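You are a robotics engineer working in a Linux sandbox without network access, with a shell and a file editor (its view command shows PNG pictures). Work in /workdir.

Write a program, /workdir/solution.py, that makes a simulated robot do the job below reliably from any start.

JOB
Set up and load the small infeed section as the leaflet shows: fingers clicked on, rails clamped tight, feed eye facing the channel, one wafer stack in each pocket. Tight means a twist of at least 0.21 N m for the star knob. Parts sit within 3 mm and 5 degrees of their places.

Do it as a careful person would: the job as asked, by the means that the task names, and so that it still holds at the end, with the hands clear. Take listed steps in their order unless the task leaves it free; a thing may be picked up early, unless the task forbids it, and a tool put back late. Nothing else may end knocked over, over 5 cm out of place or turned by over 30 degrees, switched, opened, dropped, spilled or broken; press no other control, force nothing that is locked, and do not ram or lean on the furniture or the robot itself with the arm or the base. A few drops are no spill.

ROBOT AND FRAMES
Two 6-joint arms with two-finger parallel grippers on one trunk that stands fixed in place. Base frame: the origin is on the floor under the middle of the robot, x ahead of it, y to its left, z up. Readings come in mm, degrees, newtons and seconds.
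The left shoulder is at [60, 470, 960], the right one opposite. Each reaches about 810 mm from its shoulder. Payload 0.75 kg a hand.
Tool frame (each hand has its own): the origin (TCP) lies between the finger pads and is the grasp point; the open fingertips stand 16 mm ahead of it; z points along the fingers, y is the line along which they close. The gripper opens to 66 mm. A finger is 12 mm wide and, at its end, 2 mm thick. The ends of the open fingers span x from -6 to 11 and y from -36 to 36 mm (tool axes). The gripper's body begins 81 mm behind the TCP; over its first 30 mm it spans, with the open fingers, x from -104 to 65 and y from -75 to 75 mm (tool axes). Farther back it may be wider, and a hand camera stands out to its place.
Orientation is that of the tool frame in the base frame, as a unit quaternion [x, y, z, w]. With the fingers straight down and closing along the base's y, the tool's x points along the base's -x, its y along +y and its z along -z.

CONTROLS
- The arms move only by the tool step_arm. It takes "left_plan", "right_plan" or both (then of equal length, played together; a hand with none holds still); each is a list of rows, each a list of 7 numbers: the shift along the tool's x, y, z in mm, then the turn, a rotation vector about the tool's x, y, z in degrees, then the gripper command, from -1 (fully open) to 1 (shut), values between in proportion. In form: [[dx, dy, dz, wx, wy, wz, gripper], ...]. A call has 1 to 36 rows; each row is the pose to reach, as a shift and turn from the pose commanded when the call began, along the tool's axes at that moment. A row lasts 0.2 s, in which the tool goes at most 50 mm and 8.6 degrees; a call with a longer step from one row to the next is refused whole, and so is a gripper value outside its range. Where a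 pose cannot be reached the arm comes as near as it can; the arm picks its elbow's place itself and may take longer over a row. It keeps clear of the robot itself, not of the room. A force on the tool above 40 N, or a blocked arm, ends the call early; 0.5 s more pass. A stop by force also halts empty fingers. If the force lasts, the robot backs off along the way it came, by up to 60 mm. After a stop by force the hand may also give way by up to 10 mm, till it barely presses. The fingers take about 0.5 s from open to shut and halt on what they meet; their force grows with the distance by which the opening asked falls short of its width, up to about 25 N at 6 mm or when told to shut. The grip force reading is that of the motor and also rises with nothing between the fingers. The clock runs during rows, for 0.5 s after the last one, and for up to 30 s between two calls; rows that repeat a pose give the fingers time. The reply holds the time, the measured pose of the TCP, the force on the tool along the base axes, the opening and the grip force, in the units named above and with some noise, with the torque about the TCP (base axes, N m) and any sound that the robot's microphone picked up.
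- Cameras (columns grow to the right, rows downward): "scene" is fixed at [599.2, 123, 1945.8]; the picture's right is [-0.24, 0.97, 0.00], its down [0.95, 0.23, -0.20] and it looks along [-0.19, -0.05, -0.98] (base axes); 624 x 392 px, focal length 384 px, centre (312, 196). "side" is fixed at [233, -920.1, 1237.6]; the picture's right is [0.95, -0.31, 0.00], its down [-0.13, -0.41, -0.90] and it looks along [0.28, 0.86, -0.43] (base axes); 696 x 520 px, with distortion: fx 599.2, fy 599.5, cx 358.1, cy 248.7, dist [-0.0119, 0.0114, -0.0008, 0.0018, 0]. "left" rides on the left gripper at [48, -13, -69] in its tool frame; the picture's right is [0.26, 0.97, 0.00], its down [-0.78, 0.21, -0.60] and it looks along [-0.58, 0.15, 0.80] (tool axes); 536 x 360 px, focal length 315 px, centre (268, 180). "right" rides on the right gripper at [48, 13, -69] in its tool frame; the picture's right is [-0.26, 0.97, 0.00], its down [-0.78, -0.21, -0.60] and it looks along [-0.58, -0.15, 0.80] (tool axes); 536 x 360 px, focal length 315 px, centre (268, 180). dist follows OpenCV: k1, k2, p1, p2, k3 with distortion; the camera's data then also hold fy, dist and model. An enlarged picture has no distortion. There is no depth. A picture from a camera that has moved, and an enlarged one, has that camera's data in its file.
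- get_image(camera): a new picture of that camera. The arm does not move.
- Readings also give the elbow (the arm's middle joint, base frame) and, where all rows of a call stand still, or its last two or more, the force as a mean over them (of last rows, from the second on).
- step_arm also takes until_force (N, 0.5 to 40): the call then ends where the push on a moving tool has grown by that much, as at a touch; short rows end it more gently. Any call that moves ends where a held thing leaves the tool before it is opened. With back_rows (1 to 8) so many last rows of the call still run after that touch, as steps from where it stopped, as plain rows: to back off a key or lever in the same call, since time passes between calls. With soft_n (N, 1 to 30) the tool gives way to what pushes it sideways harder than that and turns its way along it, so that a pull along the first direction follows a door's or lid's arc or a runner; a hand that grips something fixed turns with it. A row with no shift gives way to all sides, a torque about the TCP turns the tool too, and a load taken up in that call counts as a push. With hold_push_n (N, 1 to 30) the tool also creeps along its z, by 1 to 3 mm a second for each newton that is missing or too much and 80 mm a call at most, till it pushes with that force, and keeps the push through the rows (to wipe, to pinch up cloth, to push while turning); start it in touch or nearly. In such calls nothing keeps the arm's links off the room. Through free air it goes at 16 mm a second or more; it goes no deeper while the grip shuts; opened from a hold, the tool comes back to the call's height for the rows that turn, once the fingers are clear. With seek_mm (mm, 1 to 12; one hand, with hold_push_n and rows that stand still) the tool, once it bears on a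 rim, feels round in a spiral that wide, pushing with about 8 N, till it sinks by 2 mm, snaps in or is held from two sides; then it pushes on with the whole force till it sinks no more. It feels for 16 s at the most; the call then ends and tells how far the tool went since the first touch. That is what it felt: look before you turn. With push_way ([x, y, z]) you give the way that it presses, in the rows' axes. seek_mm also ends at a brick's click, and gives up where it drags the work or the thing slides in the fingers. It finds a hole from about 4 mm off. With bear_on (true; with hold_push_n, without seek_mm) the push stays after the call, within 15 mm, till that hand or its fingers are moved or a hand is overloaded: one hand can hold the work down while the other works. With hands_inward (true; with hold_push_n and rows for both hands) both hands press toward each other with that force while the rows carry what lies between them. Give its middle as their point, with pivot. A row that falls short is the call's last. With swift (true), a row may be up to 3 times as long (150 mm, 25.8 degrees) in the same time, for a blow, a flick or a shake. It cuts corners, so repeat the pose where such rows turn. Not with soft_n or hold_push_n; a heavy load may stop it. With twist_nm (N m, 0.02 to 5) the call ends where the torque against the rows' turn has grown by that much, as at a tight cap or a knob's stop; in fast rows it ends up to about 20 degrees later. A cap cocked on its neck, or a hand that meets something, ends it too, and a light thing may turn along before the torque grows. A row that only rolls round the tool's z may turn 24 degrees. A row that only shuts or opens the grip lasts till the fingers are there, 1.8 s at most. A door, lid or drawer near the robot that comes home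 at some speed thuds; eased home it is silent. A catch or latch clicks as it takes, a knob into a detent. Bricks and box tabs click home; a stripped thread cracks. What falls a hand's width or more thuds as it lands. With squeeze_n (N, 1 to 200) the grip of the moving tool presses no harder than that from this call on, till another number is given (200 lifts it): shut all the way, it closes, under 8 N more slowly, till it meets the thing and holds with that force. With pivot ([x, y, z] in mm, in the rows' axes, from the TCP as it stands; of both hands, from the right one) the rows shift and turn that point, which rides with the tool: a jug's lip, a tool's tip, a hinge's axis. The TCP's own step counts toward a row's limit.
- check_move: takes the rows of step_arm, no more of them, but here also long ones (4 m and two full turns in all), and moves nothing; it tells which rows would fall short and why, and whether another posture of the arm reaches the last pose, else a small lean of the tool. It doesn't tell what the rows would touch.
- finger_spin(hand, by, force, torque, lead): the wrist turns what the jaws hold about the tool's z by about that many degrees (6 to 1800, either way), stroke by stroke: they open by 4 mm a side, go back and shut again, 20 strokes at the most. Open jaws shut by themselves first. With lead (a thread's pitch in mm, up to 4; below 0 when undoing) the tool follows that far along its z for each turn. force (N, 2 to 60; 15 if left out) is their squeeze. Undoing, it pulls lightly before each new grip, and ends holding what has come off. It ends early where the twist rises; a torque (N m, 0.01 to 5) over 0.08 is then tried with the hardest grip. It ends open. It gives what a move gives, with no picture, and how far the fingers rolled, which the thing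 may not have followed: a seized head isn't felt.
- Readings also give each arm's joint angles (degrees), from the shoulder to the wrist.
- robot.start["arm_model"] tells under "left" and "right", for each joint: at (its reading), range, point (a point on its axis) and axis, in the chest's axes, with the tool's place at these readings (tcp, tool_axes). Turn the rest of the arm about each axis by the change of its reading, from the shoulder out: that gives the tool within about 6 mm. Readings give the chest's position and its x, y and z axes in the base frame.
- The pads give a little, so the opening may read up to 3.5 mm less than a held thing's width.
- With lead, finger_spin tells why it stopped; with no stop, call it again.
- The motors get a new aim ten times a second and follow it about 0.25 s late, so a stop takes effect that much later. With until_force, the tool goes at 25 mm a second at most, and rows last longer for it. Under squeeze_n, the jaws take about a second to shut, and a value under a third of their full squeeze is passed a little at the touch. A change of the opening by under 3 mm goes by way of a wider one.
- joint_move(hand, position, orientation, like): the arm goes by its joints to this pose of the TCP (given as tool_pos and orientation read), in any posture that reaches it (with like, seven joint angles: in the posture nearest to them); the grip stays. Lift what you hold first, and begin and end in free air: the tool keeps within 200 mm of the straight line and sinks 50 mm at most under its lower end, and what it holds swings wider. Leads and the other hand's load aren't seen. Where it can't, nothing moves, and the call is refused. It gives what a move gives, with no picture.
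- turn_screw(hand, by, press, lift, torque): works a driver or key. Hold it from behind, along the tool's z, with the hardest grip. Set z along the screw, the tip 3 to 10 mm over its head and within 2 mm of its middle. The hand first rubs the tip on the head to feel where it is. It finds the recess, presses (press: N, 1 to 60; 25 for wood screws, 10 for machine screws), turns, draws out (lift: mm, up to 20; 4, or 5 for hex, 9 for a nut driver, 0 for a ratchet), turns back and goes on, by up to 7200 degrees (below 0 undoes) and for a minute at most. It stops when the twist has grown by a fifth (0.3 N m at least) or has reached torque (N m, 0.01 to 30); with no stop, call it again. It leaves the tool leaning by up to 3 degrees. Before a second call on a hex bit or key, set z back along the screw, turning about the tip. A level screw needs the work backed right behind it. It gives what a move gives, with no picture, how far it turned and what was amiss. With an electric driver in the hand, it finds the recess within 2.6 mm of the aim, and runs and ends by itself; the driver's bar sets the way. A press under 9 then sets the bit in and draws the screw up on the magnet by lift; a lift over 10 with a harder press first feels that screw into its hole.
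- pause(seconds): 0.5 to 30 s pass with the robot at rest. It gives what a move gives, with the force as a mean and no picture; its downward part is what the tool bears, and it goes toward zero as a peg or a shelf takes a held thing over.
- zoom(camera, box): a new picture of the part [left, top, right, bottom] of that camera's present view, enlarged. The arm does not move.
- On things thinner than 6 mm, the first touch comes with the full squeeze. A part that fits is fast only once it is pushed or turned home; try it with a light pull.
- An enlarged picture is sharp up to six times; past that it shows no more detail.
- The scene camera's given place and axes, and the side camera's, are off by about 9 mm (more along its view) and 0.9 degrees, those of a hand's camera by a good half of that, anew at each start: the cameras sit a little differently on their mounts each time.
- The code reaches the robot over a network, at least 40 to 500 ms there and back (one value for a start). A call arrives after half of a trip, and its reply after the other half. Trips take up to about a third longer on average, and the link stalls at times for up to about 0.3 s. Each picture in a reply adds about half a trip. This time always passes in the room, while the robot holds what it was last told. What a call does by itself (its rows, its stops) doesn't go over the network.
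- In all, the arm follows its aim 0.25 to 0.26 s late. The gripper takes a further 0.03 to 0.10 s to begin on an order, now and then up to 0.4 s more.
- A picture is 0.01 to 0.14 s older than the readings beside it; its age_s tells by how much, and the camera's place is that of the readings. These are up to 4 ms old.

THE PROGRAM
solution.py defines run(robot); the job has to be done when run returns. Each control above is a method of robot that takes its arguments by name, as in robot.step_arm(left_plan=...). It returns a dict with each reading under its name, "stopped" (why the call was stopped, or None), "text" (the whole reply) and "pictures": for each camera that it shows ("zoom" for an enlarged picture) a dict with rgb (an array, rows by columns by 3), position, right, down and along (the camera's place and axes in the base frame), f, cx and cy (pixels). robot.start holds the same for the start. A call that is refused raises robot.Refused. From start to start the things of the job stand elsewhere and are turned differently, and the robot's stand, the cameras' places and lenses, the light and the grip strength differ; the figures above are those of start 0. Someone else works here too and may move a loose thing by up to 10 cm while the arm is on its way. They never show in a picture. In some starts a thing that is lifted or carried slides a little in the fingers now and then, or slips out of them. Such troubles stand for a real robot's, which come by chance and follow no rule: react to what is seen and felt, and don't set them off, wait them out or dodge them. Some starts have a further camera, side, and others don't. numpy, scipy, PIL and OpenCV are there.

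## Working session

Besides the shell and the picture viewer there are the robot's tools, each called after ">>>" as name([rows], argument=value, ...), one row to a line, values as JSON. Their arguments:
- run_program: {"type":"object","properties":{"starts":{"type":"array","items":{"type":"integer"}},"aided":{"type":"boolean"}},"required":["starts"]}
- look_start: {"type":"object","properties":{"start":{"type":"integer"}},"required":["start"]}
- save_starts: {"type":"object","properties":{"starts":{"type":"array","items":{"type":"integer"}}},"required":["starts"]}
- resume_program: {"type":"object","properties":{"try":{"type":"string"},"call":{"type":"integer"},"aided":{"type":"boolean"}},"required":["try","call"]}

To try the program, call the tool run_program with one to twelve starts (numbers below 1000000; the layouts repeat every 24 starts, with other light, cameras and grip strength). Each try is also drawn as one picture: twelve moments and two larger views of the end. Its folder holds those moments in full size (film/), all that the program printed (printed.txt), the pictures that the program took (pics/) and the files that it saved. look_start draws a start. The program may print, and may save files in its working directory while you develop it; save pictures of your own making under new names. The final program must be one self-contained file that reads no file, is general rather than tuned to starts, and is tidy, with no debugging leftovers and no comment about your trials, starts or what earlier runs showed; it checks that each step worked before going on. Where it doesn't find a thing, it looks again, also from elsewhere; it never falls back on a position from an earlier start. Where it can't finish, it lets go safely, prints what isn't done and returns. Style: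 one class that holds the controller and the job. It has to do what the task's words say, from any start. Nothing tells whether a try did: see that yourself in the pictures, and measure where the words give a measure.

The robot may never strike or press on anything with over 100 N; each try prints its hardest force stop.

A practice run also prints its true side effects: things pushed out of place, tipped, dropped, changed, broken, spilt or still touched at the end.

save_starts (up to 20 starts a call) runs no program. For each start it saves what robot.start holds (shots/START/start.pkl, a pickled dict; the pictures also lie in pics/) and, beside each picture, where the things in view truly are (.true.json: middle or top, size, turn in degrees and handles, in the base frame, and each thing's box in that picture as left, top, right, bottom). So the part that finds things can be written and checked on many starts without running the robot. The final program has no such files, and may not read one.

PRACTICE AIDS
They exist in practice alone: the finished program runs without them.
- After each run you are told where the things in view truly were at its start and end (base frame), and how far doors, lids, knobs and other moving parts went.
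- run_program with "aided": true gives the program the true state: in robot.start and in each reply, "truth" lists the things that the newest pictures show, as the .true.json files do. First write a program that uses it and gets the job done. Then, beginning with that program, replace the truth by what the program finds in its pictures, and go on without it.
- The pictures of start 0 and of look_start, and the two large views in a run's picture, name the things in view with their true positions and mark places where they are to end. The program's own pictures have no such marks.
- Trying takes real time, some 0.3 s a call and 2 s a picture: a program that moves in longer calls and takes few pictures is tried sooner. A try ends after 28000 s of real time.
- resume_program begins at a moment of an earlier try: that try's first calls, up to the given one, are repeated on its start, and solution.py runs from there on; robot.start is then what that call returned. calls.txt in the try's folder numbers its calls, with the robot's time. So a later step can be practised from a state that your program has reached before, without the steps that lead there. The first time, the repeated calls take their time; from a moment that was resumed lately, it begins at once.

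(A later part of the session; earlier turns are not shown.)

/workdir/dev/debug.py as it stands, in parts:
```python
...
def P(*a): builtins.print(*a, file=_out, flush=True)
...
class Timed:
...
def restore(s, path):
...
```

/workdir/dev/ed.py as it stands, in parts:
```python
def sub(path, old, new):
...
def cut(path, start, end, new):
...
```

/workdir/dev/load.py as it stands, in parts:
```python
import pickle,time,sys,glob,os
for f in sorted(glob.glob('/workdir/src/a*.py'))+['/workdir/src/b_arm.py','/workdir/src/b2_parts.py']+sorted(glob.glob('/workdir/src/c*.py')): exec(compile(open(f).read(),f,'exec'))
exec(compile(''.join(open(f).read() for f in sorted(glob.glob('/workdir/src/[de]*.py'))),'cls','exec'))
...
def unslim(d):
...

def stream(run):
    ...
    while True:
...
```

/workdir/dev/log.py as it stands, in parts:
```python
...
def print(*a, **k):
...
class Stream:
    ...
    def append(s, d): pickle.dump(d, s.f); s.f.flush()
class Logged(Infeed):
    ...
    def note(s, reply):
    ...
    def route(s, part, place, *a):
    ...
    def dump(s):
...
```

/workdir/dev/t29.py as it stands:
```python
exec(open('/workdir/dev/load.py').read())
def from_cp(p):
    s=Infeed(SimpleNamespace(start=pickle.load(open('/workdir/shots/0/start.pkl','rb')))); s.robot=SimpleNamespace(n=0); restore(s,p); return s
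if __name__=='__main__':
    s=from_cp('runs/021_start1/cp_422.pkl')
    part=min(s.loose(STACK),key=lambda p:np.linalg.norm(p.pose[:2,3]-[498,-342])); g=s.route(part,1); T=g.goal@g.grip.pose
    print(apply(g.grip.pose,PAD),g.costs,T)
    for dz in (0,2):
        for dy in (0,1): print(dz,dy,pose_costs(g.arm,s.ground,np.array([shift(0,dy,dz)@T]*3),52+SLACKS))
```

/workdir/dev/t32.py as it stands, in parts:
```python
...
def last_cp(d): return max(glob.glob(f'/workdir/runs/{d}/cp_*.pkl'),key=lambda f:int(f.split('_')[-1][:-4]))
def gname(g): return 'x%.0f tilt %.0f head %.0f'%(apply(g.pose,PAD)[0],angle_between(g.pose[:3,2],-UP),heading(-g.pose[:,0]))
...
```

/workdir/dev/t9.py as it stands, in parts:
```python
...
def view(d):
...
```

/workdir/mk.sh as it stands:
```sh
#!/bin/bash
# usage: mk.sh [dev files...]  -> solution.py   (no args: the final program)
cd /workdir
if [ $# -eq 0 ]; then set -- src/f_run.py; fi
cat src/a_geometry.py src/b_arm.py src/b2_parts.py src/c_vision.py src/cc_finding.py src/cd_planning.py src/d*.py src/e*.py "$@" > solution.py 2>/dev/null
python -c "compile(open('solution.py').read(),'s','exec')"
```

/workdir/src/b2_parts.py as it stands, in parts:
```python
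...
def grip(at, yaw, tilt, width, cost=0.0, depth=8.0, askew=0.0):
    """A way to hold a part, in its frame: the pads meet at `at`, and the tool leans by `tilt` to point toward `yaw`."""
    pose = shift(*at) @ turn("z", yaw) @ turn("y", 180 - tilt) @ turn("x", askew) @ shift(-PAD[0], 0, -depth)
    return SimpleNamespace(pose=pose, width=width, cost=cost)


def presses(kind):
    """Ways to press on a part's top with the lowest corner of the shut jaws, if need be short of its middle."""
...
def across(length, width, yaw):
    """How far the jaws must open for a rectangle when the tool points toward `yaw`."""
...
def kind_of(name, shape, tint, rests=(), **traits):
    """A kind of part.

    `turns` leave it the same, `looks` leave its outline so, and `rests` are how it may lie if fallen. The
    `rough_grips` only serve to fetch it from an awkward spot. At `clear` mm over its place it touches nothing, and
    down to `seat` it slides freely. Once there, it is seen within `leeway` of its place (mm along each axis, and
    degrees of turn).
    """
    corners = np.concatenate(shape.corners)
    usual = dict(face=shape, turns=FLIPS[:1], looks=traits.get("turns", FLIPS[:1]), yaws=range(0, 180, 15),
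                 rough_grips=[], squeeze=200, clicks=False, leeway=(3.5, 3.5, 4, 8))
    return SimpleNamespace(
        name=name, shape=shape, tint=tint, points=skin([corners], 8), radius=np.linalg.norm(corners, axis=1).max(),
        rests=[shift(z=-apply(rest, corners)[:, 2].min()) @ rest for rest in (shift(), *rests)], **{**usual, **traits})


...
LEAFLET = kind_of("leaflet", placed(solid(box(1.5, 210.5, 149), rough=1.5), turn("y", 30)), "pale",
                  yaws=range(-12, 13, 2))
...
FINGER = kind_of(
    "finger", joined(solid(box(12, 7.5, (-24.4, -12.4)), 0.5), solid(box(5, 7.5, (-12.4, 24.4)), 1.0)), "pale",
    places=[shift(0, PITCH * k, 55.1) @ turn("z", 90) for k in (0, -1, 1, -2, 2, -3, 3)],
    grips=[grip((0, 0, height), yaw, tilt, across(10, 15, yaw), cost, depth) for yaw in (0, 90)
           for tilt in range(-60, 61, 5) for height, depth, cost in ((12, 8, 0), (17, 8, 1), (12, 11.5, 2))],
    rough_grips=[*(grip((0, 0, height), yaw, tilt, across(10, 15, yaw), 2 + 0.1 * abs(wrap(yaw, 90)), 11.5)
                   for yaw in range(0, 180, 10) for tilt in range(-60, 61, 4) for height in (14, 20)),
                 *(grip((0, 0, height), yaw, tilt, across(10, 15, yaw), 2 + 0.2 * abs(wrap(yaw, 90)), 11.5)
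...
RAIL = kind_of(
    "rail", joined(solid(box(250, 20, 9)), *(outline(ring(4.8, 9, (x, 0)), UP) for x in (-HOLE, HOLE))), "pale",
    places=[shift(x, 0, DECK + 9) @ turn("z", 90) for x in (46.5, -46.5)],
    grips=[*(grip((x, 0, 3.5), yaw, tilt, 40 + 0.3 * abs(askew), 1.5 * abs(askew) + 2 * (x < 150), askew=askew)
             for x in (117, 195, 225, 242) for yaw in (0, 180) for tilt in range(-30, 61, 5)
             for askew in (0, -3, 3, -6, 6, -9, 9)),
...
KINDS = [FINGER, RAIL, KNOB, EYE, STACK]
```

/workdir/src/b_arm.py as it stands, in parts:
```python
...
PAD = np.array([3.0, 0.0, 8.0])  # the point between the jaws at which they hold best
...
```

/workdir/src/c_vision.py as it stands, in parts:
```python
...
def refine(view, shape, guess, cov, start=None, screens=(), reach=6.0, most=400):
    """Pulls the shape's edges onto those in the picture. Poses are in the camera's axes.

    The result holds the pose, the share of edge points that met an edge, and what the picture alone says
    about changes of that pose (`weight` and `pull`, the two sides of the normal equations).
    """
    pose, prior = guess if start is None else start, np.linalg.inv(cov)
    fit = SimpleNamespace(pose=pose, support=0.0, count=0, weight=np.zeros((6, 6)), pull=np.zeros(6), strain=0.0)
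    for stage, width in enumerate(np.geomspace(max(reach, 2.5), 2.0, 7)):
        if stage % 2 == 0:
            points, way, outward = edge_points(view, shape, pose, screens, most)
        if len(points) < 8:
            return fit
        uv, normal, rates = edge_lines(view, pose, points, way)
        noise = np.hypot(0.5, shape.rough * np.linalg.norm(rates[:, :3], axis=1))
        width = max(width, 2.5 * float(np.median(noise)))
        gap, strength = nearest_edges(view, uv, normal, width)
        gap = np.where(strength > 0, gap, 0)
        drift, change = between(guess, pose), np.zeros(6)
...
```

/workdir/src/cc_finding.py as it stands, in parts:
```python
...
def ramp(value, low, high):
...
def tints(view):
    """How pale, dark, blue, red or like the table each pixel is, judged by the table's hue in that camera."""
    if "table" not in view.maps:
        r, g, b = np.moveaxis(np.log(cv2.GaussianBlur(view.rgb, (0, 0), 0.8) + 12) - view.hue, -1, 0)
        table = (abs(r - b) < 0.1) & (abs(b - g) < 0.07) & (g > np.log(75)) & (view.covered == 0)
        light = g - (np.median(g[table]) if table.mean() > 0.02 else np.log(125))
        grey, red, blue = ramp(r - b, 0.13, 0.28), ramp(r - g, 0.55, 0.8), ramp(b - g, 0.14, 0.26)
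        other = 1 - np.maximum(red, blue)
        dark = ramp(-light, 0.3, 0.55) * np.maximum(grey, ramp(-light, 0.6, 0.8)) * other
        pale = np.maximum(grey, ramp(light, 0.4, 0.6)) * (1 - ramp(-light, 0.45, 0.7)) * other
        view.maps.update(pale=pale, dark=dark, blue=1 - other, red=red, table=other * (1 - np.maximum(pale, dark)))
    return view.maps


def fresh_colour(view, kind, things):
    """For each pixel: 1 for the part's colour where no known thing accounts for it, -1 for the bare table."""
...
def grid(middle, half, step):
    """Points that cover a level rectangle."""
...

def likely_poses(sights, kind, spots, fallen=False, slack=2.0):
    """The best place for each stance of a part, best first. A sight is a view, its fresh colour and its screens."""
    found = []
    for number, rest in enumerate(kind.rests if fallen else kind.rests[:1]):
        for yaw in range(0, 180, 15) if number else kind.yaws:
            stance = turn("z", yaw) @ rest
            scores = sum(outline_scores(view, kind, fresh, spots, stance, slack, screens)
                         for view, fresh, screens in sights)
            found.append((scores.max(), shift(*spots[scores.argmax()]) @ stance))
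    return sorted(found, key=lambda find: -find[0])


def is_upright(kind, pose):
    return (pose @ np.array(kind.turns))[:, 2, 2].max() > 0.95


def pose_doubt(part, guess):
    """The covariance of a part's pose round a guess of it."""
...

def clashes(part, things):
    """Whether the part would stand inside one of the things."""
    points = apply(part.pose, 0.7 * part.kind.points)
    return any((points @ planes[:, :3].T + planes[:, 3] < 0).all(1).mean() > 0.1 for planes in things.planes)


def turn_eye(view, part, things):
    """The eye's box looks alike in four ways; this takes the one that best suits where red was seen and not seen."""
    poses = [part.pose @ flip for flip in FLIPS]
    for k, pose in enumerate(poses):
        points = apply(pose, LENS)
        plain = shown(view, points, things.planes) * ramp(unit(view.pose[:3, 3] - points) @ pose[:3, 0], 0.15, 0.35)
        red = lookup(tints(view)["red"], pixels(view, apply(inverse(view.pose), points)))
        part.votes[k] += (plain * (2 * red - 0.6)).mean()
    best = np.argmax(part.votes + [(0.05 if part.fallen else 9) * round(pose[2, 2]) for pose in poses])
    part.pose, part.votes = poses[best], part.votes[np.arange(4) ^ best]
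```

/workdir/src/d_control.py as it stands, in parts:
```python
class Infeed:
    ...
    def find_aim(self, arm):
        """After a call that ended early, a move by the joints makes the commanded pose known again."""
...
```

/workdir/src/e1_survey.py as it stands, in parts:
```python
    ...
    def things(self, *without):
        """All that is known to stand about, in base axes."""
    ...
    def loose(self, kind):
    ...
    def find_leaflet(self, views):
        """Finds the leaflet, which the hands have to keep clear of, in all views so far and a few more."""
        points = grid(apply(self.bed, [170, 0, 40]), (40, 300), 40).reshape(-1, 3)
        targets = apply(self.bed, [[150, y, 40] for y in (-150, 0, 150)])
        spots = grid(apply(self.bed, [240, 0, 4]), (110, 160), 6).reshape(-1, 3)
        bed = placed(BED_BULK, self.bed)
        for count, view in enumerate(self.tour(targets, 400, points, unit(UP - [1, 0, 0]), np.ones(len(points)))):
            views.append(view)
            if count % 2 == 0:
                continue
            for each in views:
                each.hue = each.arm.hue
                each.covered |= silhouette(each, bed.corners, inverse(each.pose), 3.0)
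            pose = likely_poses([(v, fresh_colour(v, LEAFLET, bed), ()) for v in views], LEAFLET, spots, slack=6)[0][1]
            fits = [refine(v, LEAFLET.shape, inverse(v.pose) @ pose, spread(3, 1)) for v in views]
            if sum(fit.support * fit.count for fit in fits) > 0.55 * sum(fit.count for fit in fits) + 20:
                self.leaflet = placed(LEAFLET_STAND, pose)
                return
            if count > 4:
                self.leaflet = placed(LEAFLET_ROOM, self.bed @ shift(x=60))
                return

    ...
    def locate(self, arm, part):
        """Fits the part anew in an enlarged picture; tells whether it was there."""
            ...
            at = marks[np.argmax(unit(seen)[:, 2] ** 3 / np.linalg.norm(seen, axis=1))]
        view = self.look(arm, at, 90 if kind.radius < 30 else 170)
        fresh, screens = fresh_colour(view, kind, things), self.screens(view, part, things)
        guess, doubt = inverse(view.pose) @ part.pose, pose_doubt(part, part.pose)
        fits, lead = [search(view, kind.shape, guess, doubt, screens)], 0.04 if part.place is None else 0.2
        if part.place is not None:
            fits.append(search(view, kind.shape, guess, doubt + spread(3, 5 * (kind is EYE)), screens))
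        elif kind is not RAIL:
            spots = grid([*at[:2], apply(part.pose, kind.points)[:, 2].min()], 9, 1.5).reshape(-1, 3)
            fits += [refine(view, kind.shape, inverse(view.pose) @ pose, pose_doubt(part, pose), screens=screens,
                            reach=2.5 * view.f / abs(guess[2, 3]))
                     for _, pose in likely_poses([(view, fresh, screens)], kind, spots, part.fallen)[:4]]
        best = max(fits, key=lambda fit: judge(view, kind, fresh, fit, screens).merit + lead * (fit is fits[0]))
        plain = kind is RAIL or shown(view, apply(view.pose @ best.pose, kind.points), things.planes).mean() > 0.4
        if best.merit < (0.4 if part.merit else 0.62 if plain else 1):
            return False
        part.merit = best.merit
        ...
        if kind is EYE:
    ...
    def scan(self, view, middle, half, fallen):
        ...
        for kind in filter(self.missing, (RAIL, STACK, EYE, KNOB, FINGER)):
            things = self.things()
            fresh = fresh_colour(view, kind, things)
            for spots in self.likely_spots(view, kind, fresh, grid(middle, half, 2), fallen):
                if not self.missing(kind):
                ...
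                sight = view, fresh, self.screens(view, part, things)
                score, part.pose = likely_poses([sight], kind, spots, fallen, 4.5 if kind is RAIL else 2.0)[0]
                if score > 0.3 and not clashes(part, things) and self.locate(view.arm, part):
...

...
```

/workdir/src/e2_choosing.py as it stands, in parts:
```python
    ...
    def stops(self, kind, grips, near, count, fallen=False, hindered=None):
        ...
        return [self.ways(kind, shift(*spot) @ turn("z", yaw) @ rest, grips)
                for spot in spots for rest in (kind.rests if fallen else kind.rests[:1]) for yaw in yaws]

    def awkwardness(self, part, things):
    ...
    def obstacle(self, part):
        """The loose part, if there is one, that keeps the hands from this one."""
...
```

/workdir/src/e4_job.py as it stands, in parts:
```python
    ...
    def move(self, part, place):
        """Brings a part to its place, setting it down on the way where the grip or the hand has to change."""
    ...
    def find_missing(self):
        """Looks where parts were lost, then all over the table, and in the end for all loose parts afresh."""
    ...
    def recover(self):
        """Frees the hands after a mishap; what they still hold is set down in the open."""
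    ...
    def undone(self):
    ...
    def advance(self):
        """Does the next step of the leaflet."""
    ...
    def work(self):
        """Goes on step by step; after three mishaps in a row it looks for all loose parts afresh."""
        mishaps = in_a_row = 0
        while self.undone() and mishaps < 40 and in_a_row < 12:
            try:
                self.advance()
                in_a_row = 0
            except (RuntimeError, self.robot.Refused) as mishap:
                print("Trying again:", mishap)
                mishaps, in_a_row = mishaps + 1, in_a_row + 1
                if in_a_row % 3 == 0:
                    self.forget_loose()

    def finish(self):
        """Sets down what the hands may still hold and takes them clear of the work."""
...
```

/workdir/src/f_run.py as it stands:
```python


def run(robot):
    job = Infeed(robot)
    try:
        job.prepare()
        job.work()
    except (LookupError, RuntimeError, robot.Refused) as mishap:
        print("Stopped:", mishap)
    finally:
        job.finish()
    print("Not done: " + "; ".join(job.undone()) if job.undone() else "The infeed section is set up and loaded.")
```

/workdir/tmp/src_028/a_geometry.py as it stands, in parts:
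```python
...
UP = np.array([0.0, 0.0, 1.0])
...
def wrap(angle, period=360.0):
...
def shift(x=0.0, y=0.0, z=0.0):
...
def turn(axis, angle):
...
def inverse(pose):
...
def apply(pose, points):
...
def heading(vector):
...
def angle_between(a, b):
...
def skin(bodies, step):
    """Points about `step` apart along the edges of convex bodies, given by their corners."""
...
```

```bash
cd /workdir && cp -r src /tmp/src_044 && cat > /tmp/e.py <<'E'
exec(open('/workdir/dev/ed.py').read())
sub('cc_finding.py', '''        grey, red, blue = ramp(r - b, 0.13, 0.28), ramp(r - g, 0.55, 0.8), ramp(b - g, 0.14, 0.26)
''', '''        grey = ramp(r - b, 0.13, 0.28) * ramp(g - b, 0.8, 0.55)
        red, blue = ramp(r - g, 0.55, 0.8), ramp(b - g, 0.14, 0.26)
''')
sub('cc_finding.py', '''def likely_poses(sights, kind, spots, fallen=False, slack=2.0):''', '''def likely_poses(sights, kind, spots, rests, slack=2.0):''')
sub('cc_finding.py', '''    for number, rest in enumerate(kind.rests if fallen else kind.rests[:1]):
        for yaw in range(0, 180, 15) if number else kind.yaws:
''', '''    for rest in rests:
        for yaw in kind.yaws if rest is kind.rests[0] else range(0, 180, 15):
''')
sub('cc_finding.py', '''def is_upright(kind, pose):''', '''def rests_of(kind, fallen):
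    return kind.rests if fallen else kind.rests[:1]


def is_upright(kind, pose):''')
cut('cc_finding.py', 'def clashes(', 'def turn_eye', '''def overlap(points, things):
    """The greatest share of the points that lies inside one of the things."""
    return max((points @ planes[:, :3].T + planes[:, 3] < 0).all(1).mean() for planes in things.planes)


def clashes(part, things):
    """Whether the part would stand inside one of the things."""
    return overlap(apply(part.pose, 0.7 * part.kind.points), things) > 0.1


''')
sub('b2_parts.py', '''    `turns` leave it the same, `looks` leave its outline so, and `rests` are how it may lie if fallen. The
    `rough_grips` only serve to fetch it from an awkward spot. At `clear` mm over its place it touches nothing, and
    down to `seat` it slides freely. Once there, it is seen within `leeway` of its place (mm along each axis, and
    degrees of turn).
''', '''    `turns` leave it the same and `looks` leave its outline so. If it has fallen, it lies in one of its `rests`, or
    against something in one of its `leans`. The `rough_grips` only serve to fetch it from an awkward spot. At `clear`
    mm over its place it touches nothing, and down to `seat` it slides freely. Once there, it is seen within `leeway`
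    of its place (mm along each axis, and degrees of turn).
''')
sub('b2_parts.py', '''    return SimpleNamespace(
        name=name, shape=shape, tint=tint, points=skin([corners], 8), radius=np.linalg.norm(corners, axis=1).max(),
        rests=[shift(z=-apply(rest, corners)[:, 2].min()) @ rest for rest in (shift(), *rests)], **{**usual, **traits})
''', '''    leans = [turn(axis, side * angle) for axis in "xy" for side in (-1, 1) for angle in (25, 45, 65, 120)]
    rests, leans = ([shift(z=-apply(stance, corners)[:, 2].min()) @ stance for stance in stances]
                    for stances in ((shift(), *rests), leans))
    return SimpleNamespace(name=name, shape=shape, tint=tint, points=skin([corners], 8), rests=rests, leans=leans,
                           radius=np.linalg.norm(corners, axis=1).max(), **{**usual, **traits})
''')
sub('b2_parts.py', '''across(10, 15, yaw), 2 + 0.1 * abs(wrap(yaw, 90)), 11.5)
                   for yaw in range(0, 180, 10) for tilt in range(-60, 61, 4) for height in (14, 20)),''', '''across(10, 15, yaw), cost + 0.1 * abs(wrap(yaw, 90)), 11.5)
                   for yaw in range(0, 180, 10) for tilt in range(-60, 61, 4) for height, cost in ((14, 2), (20, 4))),''')
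sub('e2_choosing.py', "for rest in (kind.rests if fallen else kind.rests[:1]) for", "for rest in rests_of(kind, fallen) for")
sub('e1_survey.py', '''            pose = likely_poses([(v, fresh_colour(v, LEAFLET, bed), ()) for v in views], LEAFLET, spots, slack=6)[0][1]
''', '''            sights = [(each, fresh_colour(each, LEAFLET, bed), ()) for each in views]
            pose = likely_poses(sights, LEAFLET, spots, LEAFLET.rests, 6)[0][1]
''')
sub('e1_survey.py', '''likely_poses([sight], kind, spots, fallen, 4.5 if kind is RAIL else 2.0)[0]''', '''likely_poses([sight], kind, spots, rests_of(kind, fallen), slack)[0]''')
sub('e1_survey.py', '''            things = self.things()
            fresh = fresh_colour(view, kind, things)
            for spots in''', '''            things, slack = self.things(), 4.5 if kind is RAIL else 2.0
            fresh = fresh_colour(view, kind, things)
            for spots in''')
sub('e1_survey.py', '''            spots = grid([*at[:2], apply(part.pose, kind.points)[:, 2].min()], 9, 1.5).reshape(-1, 3)
            fits += [refine(view, kind.shape, inverse(view.pose) @ pose, pose_doubt(part, pose), screens=screens,
                            reach=2.5 * view.f / abs(guess[2, 3]))
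                     for _, pose in likely_poses([(view, fresh, screens)], kind, spots, part.fallen)[:4]]
''', '''            fits += [refine(view, kind.shape, inverse(view.pose) @ pose, pose_doubt(part, pose), screens=screens,
                            reach=2.5 * view.f / abs(guess[2, 3]))
                     for pose in poses_nearby((view, fresh, screens), part, things)]
''')
sub('cc_finding.py', '''def turn_eye''', '''def poses_nearby(sight, part, things):
    """The likeliest poses of a loose part close to where it is thought to be."""
    kind = part.kind
    foot = [*part.pose[:2, 3], apply(part.pose, kind.points)[:, 2].min()]
    spots = grid(foot, 13.5 if part.fallen else 9, 1.5).reshape(-1, 3)
    lying = [pose for _, pose in likely_poses([sight], kind, spots, rests_of(kind, part.fallen))]
    leaning = [pose for _, pose in likely_poses([sight], kind, spots, kind.leans if part.fallen else ())]
    return lying[:4] + [pose for pose in leaning[:4] if overlap(apply(pose, 1.3 * kind.points), things)]


def turn_eye''')
E
python /tmp/e.py; grep -n "likely_poses" src/*.py dev/log.py; cat > dev/t50.py <<'E'
exec(open('/workdir/dev/t32.py').read().split("\nif __name")[0])
run=sys.argv[1]; s=from_cp(last_cp(run)); K={k.name:k for k in KINDS}; ims=[]
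for d in stream(run):
    if d['what']=='zoom' and d['fallen'] and d['kind']!='rail':
        v=unslim(d); v.hue=d['hue']; s.bed=d['bed']; s.parts=[SimpleNamespace(kind=K[k],pose=T) for k,T in d['parts']]; s.look=lambda *a:v
        p=SimpleNamespace(kind=K[d['kind']],pose=d['guess'],place=d['place'],fallen=True,merit=d['seen'],votes=np.zeros(4)); t=time.time()
        ok=s.locate(None,p)
        if ok or d['ok']: print(d['n'],d['kind'],d['ok'],ok,round(p.merit,2),p.pose[:3,3].round(1),round(angle_between(p.pose[:3,2],UP)),round(heading(p.pose[:,2])),clashes(p,s.things()),round(time.time()-t,1))
        if ok and p.merit>.85: good=p,s.parts
pickle.dump((good[0].pose,[(p.kind.name,p.pose) for p in good[1]]),open('/tmp/good.pkl','wb'))
E
python dev/t50.py 044_start24
```

```text
src/cc_finding.py:122:def likely_poses(sights, kind, spots, rests, slack=2.0):
src/cc_finding.py:184:    lying = [pose for _, pose in likely_poses([sight], kind, spots, rests_of(kind, part.fallen))]
src/cc_finding.py:185:    leaning = [pose for _, pose in likely_poses([sight], kind, spots, kind.leans if part.fallen else ())]
src/e1_survey.py:80:            pose = likely_poses(sights, LEAFLET, spots, LEAFLET.rests, 6)[0][1]
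src/e1_survey.py:151:                score, part.pose = likely_poses([sight], kind, spots, rests_of(kind, fallen), slack)[0]
29 finger False True 0.87 [500.9  10.1 757. ] 64 180 False 1.8
31 finger True True 0.94 [500.8  10.1 757. ] 64 -180 False 1.7
33 finger False True 0.9 [500.7  10.1 757.2] 64 -180 False 1.8
35 finger False True 0.89 [500.8  10.1 757.2] 65 180 False 1.7
40 finger False True 0.92 [500.1  10.2 757. ] 66 -180 False 2.0
45 finger False True 0.85 [499.6   9.8 757.7] 64 -179 False 1.9
46 finger True False 0.0 [607.  -61.  779.2] 101 90 False 1.7
47 finger True False 0.81 [606.4 -61.2 779.1] 87 90 False 1.6
48 finger True False 0.69 [606.4 -58.4 773.3] 92 89 True 1.5
55 finger False True 0.96 [500.4  10.1 757.8] 64 180 False 1.7
60 finger False True 0.88 [499.6   8.  757.5] 65 -180 False 1.6
65 finger False True 0.95 [500.2   8.7 757.9] 65 180 False 1.7
66 finger True True 0.64 [674.2  57.3 795.1] 101 90 False 1.8
73 finger True True 0.89 [499.7   9.8 757.1] 66 -180 False 1.7
85 finger False True 0.83 [500.2   9.7 757. ] 65 -180 False 1.6
90 finger False True 0.95 [499.6   8.8 757.8] 64 180 False 1.7
106 finger True True 0.64 [ 321.9 -386.3  749.6] 100 -91 False 1.5
108 finger False True 0.87 [499.6   9.7 758. ] 64 -180 False 1.6
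110 finger False True 0.96 [499.8   9.1 757.5] 65 -180 False 1.6
126 finger False True 0.9 [499.5   8.9 757.5] 66 -180 False 1.6
128 eye True True 0.92 [426.7 406.2 757.4] 0 58 False 1.5
153 finger True True 0.63 [ 605.1 -131.1  798.1] 63 -91 False 1.7
158 finger True False 0.79 [ 607.9 -129.2  785.5] 105 90 False 1.7
```

```bash
cd /workdir; cat > dev/t51.py <<'E'
exec(open('/workdir/dev/t32.py').read().split("\nif __name")[0])
run='044_start24'; s=from_cp(last_cp(run)); K={k.name:k for k in KINDS}
for d in stream(run):
    if d['n']==31:
        v=unslim(d); v.hue=d['hue']; s.bed=d['bed']; s.parts=[SimpleNamespace(kind=K[k],pose=T,place=None,shifts=0) for k,T in d['parts']]; s.look=lambda *a:v
        p=SimpleNamespace(kind=K[d['kind']],pose=d['guess'],place=d['place'],fallen=True,merit=d['seen'],votes=np.zeros(4),shifts=0); s.locate(None,p); s.parts.append(p); break
print(s.awkwardness(p,s.things(p)), s.obstacle(p))
for k in range(3):
    g=s.route(p,0); T=p.pose@g.grip.pose; print(g.arm.name,angle_between(T[:3,2],-UP),heading(-T[:,0]),gname(g.grip),apply(g.grip.pose,PAD),g.grip.width,g.place,g.goal[:3,3],angle_between(g.goal[:3,2],UP),g.costs)
    p.pose=g.goal; p.fallen=not is_upright(FINGER,p.pose)
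    if g.place is not None: break
E
python dev/t51.py
```

```text
3.8924843112499037 None
left 19.217430246898754 -0.034188146170420416 x0 tilt 45 head 90 [ 0.    2.47 14.47] 10.000000000000002 0 [607.16  33.51 795.18] 0.033262926497185756 (np.float64(5.285509546699562), np.float64(3.904239674676486))
```

```bash
cd /workdir && cat > dev/lean.py <<'E'

def run(robot):
    s = Logged(Timed(robot)); P(time.strftime('%X'))
    try:
        import glob
        reply = s.reply; restore(s, sorted(glob.glob('/workdir/runs/044_start24/cp_*.pkl'))[0]); s.note(reply)
        for a in s.arms: a.aim_known = False; a.resting = False; a.low = False; s.find_aim(a)
        s.parts = [p for p in s.parts if not p.fallen]; s.lost = [np.array([522, 20, 830.])]
        for k in range(3):
            try: s.recover(); s.find_missing(); s.move(min(s.loose(FINGER), key=lambda p: abs(p.pose[1, 3] - s.bed[1, 3])), 0); break
            except RuntimeError as e: print(e)
        s.finish()
    except Exception: P(traceback.format_exc())
    s.dump(); P(time.strftime('%X'), s.undone())
E
./mk.sh dev/debug.py dev/log.py dev/lean.py; sed -n 98,104p runs/044_start24/calls.txt | cut -c1-100
```

```text
98 231.8 s step_arm
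99 232.7 s joint_move
100 234.0 s step_arm
101 236.2 s step_arm
102 240.4 s step_arm
103 240.5 s get_image
104 241.3 s zoom
```

>>> resume_program(try="044_start24", call=101, aided=true)

```text
start 24: the program ran to its end; ended at 412 s after 69 calls; force stops 0; side effects: none; picture: runs/045_start24/film.png
truly, at the start (base frame, mm): short guide rail middle [377.0, -34.0, 749.0], turned -94.0 degrees; short guide rail middle [459.0, 10.0, 749.0], turned -90.0 degrees; small wafer stack middle [578.0, -315.0, 764.0], turned -43.0 degrees; small wafer stack middle [478.0, -369.0, 764.0], turned 111.0 degrees; small wafer stack middle [448.0, -478.0, 764.0], turned -47.0 degrees; small wafer stack middle [405.0, -347.0, 764.0], turned -89.0 degrees; small wafer stack middle [774.0, -312.0, 764.0], turned -152.0 degrees; small wafer stack middle [673.0, -373.0, 764.0], turned -14.0 degrees; pusher finger middle [655.0, 353.0, 764.0], turned -80.0 degrees; pusher finger middle [517.0, 495.0, 764.0], turned 12.0 degrees; pusher finger middle [747.0, 413.0, 764.0], turned 25.0 degrees; pusher finger middle [694.0, 295.0, 764.0], turned 61.0 degrees; pusher finger middle [378.0, 474.0, 764.0], turned -145.0 degrees; pusher finger middle [387.0, 337.0, 764.0], turned 129.0 degrees; pusher finger middle [520.0, 16.0, 764.0], turned 68.0 degrees; star knob middle [373.0, 389.0, 753.0], turned 138.0 degrees
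truly, at the end (base frame, mm): short guide rail middle [377.0, -34.0, 749.0], turned -94.0 degrees; short guide rail middle [459.0, 10.0, 749.0], turned -90.0 degrees; small wafer stack middle [578.0, -315.0, 764.0], turned -43.0 degrees; small wafer stack middle [478.0, -369.0, 764.0], turned 111.0 degrees; small wafer stack middle [448.0, -478.0, 764.0], turned -47.0 degrees; small wafer stack middle [405.0, -347.0, 764.0], turned -89.0 degrees; small wafer stack middle [774.0, -312.0, 764.0], turned -152.0 degrees; small wafer stack middle [673.0, -373.0, 764.0], turned -14.0 degrees; pusher finger middle [655.0, 353.0, 764.0], turned -80.0 degrees; pusher finger middle [517.0, 495.0, 764.0], turned 12.0 degrees; pusher finger middle [747.0, 413.0, 764.0], turned 25.0 degrees; pusher finger middle [694.0, 295.0, 764.0], turned 61.0 degrees; pusher finger middle [378.0, 474.0, 764.0], turned -145.0 degrees; pusher finger middle [387.0, 337.0, 764.0], turned 129.0 degrees; pusher finger middle [605.0, 30.0, 795.0], turned -90.0 degrees; star knob middle [373.0, 389.0, 753.0], turned 138.0 degrees
```

```bash
cd /workdir && ./lg.sh 045_start24 | grep -E "PRINT|ROUTE|take|heard" | cut -c1-200; cat > /tmp/e.py <<'E'
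exec(open('/workdir/dev/ed.py').read())
sub('e4_job.py', '''        mishaps = in_a_row = 0
        while self.undone() and mishaps < 40 and in_a_row < 12:
            try:
                self.advance()
                in_a_row = 0
            except (RuntimeError, self.robot.Refused) as mishap:
                print("Trying again:", mishap)
                mishaps, in_a_row = mishaps + 1, in_a_row + 1
                if in_a_row % 3 == 0:
''', '''        steps = mishaps = 0
        while self.undone() and steps < 100 and mishaps < 12:
            steps += 1
            try:
                self.advance()
                mishaps = 0
            except (RuntimeError, self.robot.Refused) as mishap:
                print("Trying again:", mishap)
                mishaps += 1
                if mishaps % 3 == 0:
''')
E
python /tmp/e.py; cat > mk.sh <<'E'
#!/bin/bash
# usage: mk.sh [dev files...]  -> solution.py   (no args: the final program)
cd /workdir
final=0
if [ $# -eq 0 ]; then set -- src/f_run.py; final=1; fi
cat src/a_geometry.py src/b_arm.py src/b2_parts.py src/c_vision.py src/cc_finding.py src/cd_planning.py src/d*.py src/e*.py "$@" > solution.py 2>/dev/null
if [ $final -eq 1 ]; then sed -i 's/points=points, way=way, met=met)/way=way, met=met)/' solution.py; fi
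python -c "compile(open('solution.py').read(),'s','exec')"
E
./mk.sh; python dev/unused.py; awk 'length>120 {print FILENAME": "FNR}' solution.py; sed -n 1,25p solution.py; grep -c "" solution.py; grep -n -i -E "open\(|pickle|truth|start [0-9]|run [0-9]|debug|TODO" solution.py; cp solution.py /workdir/dev/final_046.py
```

```text
 ROUTE [379 354] finger [500. 9. 757.] left tilt 19 head 0 w 10.0 [0. 0. 12.] -> 0 [606. 32. 795.] tilt 45 head -180 [5.25 4.31]
 take [388 371] [(9.0, 21.4, ([-0.5, 0.1, -1.4, -0.2, -0.1, 0.1]))]
 ! [398 394] ['heard: snap']
unused local refine outward
"""Sets up and loads the small infeed section with two soft arms and their hand cameras.

Lengths are in mm and angles in degrees. A pose is a 4 x 4 matrix; a small change of a pose is a
6-vector (shift, rotation vector) in that pose's own axes.
"""
import copy
import functools
import itertools
import re
from types import SimpleNamespace

import cv2
import numpy as np
from scipy.optimize import linear_sum_assignment
from scipy.spatial import ConvexHull
from scipy.spatial.transform import Rotation

RAD = np.pi / 180
UP = np.array([0.0, 0.0, 1.0])


# ---------------------------------------------------------------------------- poses

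def unit(v):
    return v / np.maximum(np.linalg.norm(v, axis=-1, keepdims=True), 1e-9)
2089
```

```bash
cd /workdir && sed -i 's/            points, way, outward = edge_points(view, shape, pose, screens, most)/            points, way, _ = edge_points(view, shape, pose, screens, most)/' src/c_vision.py && ./mk.sh && python dev/unused.py; cp solution.py dev/final_046.py
```

```text
(no output)
```

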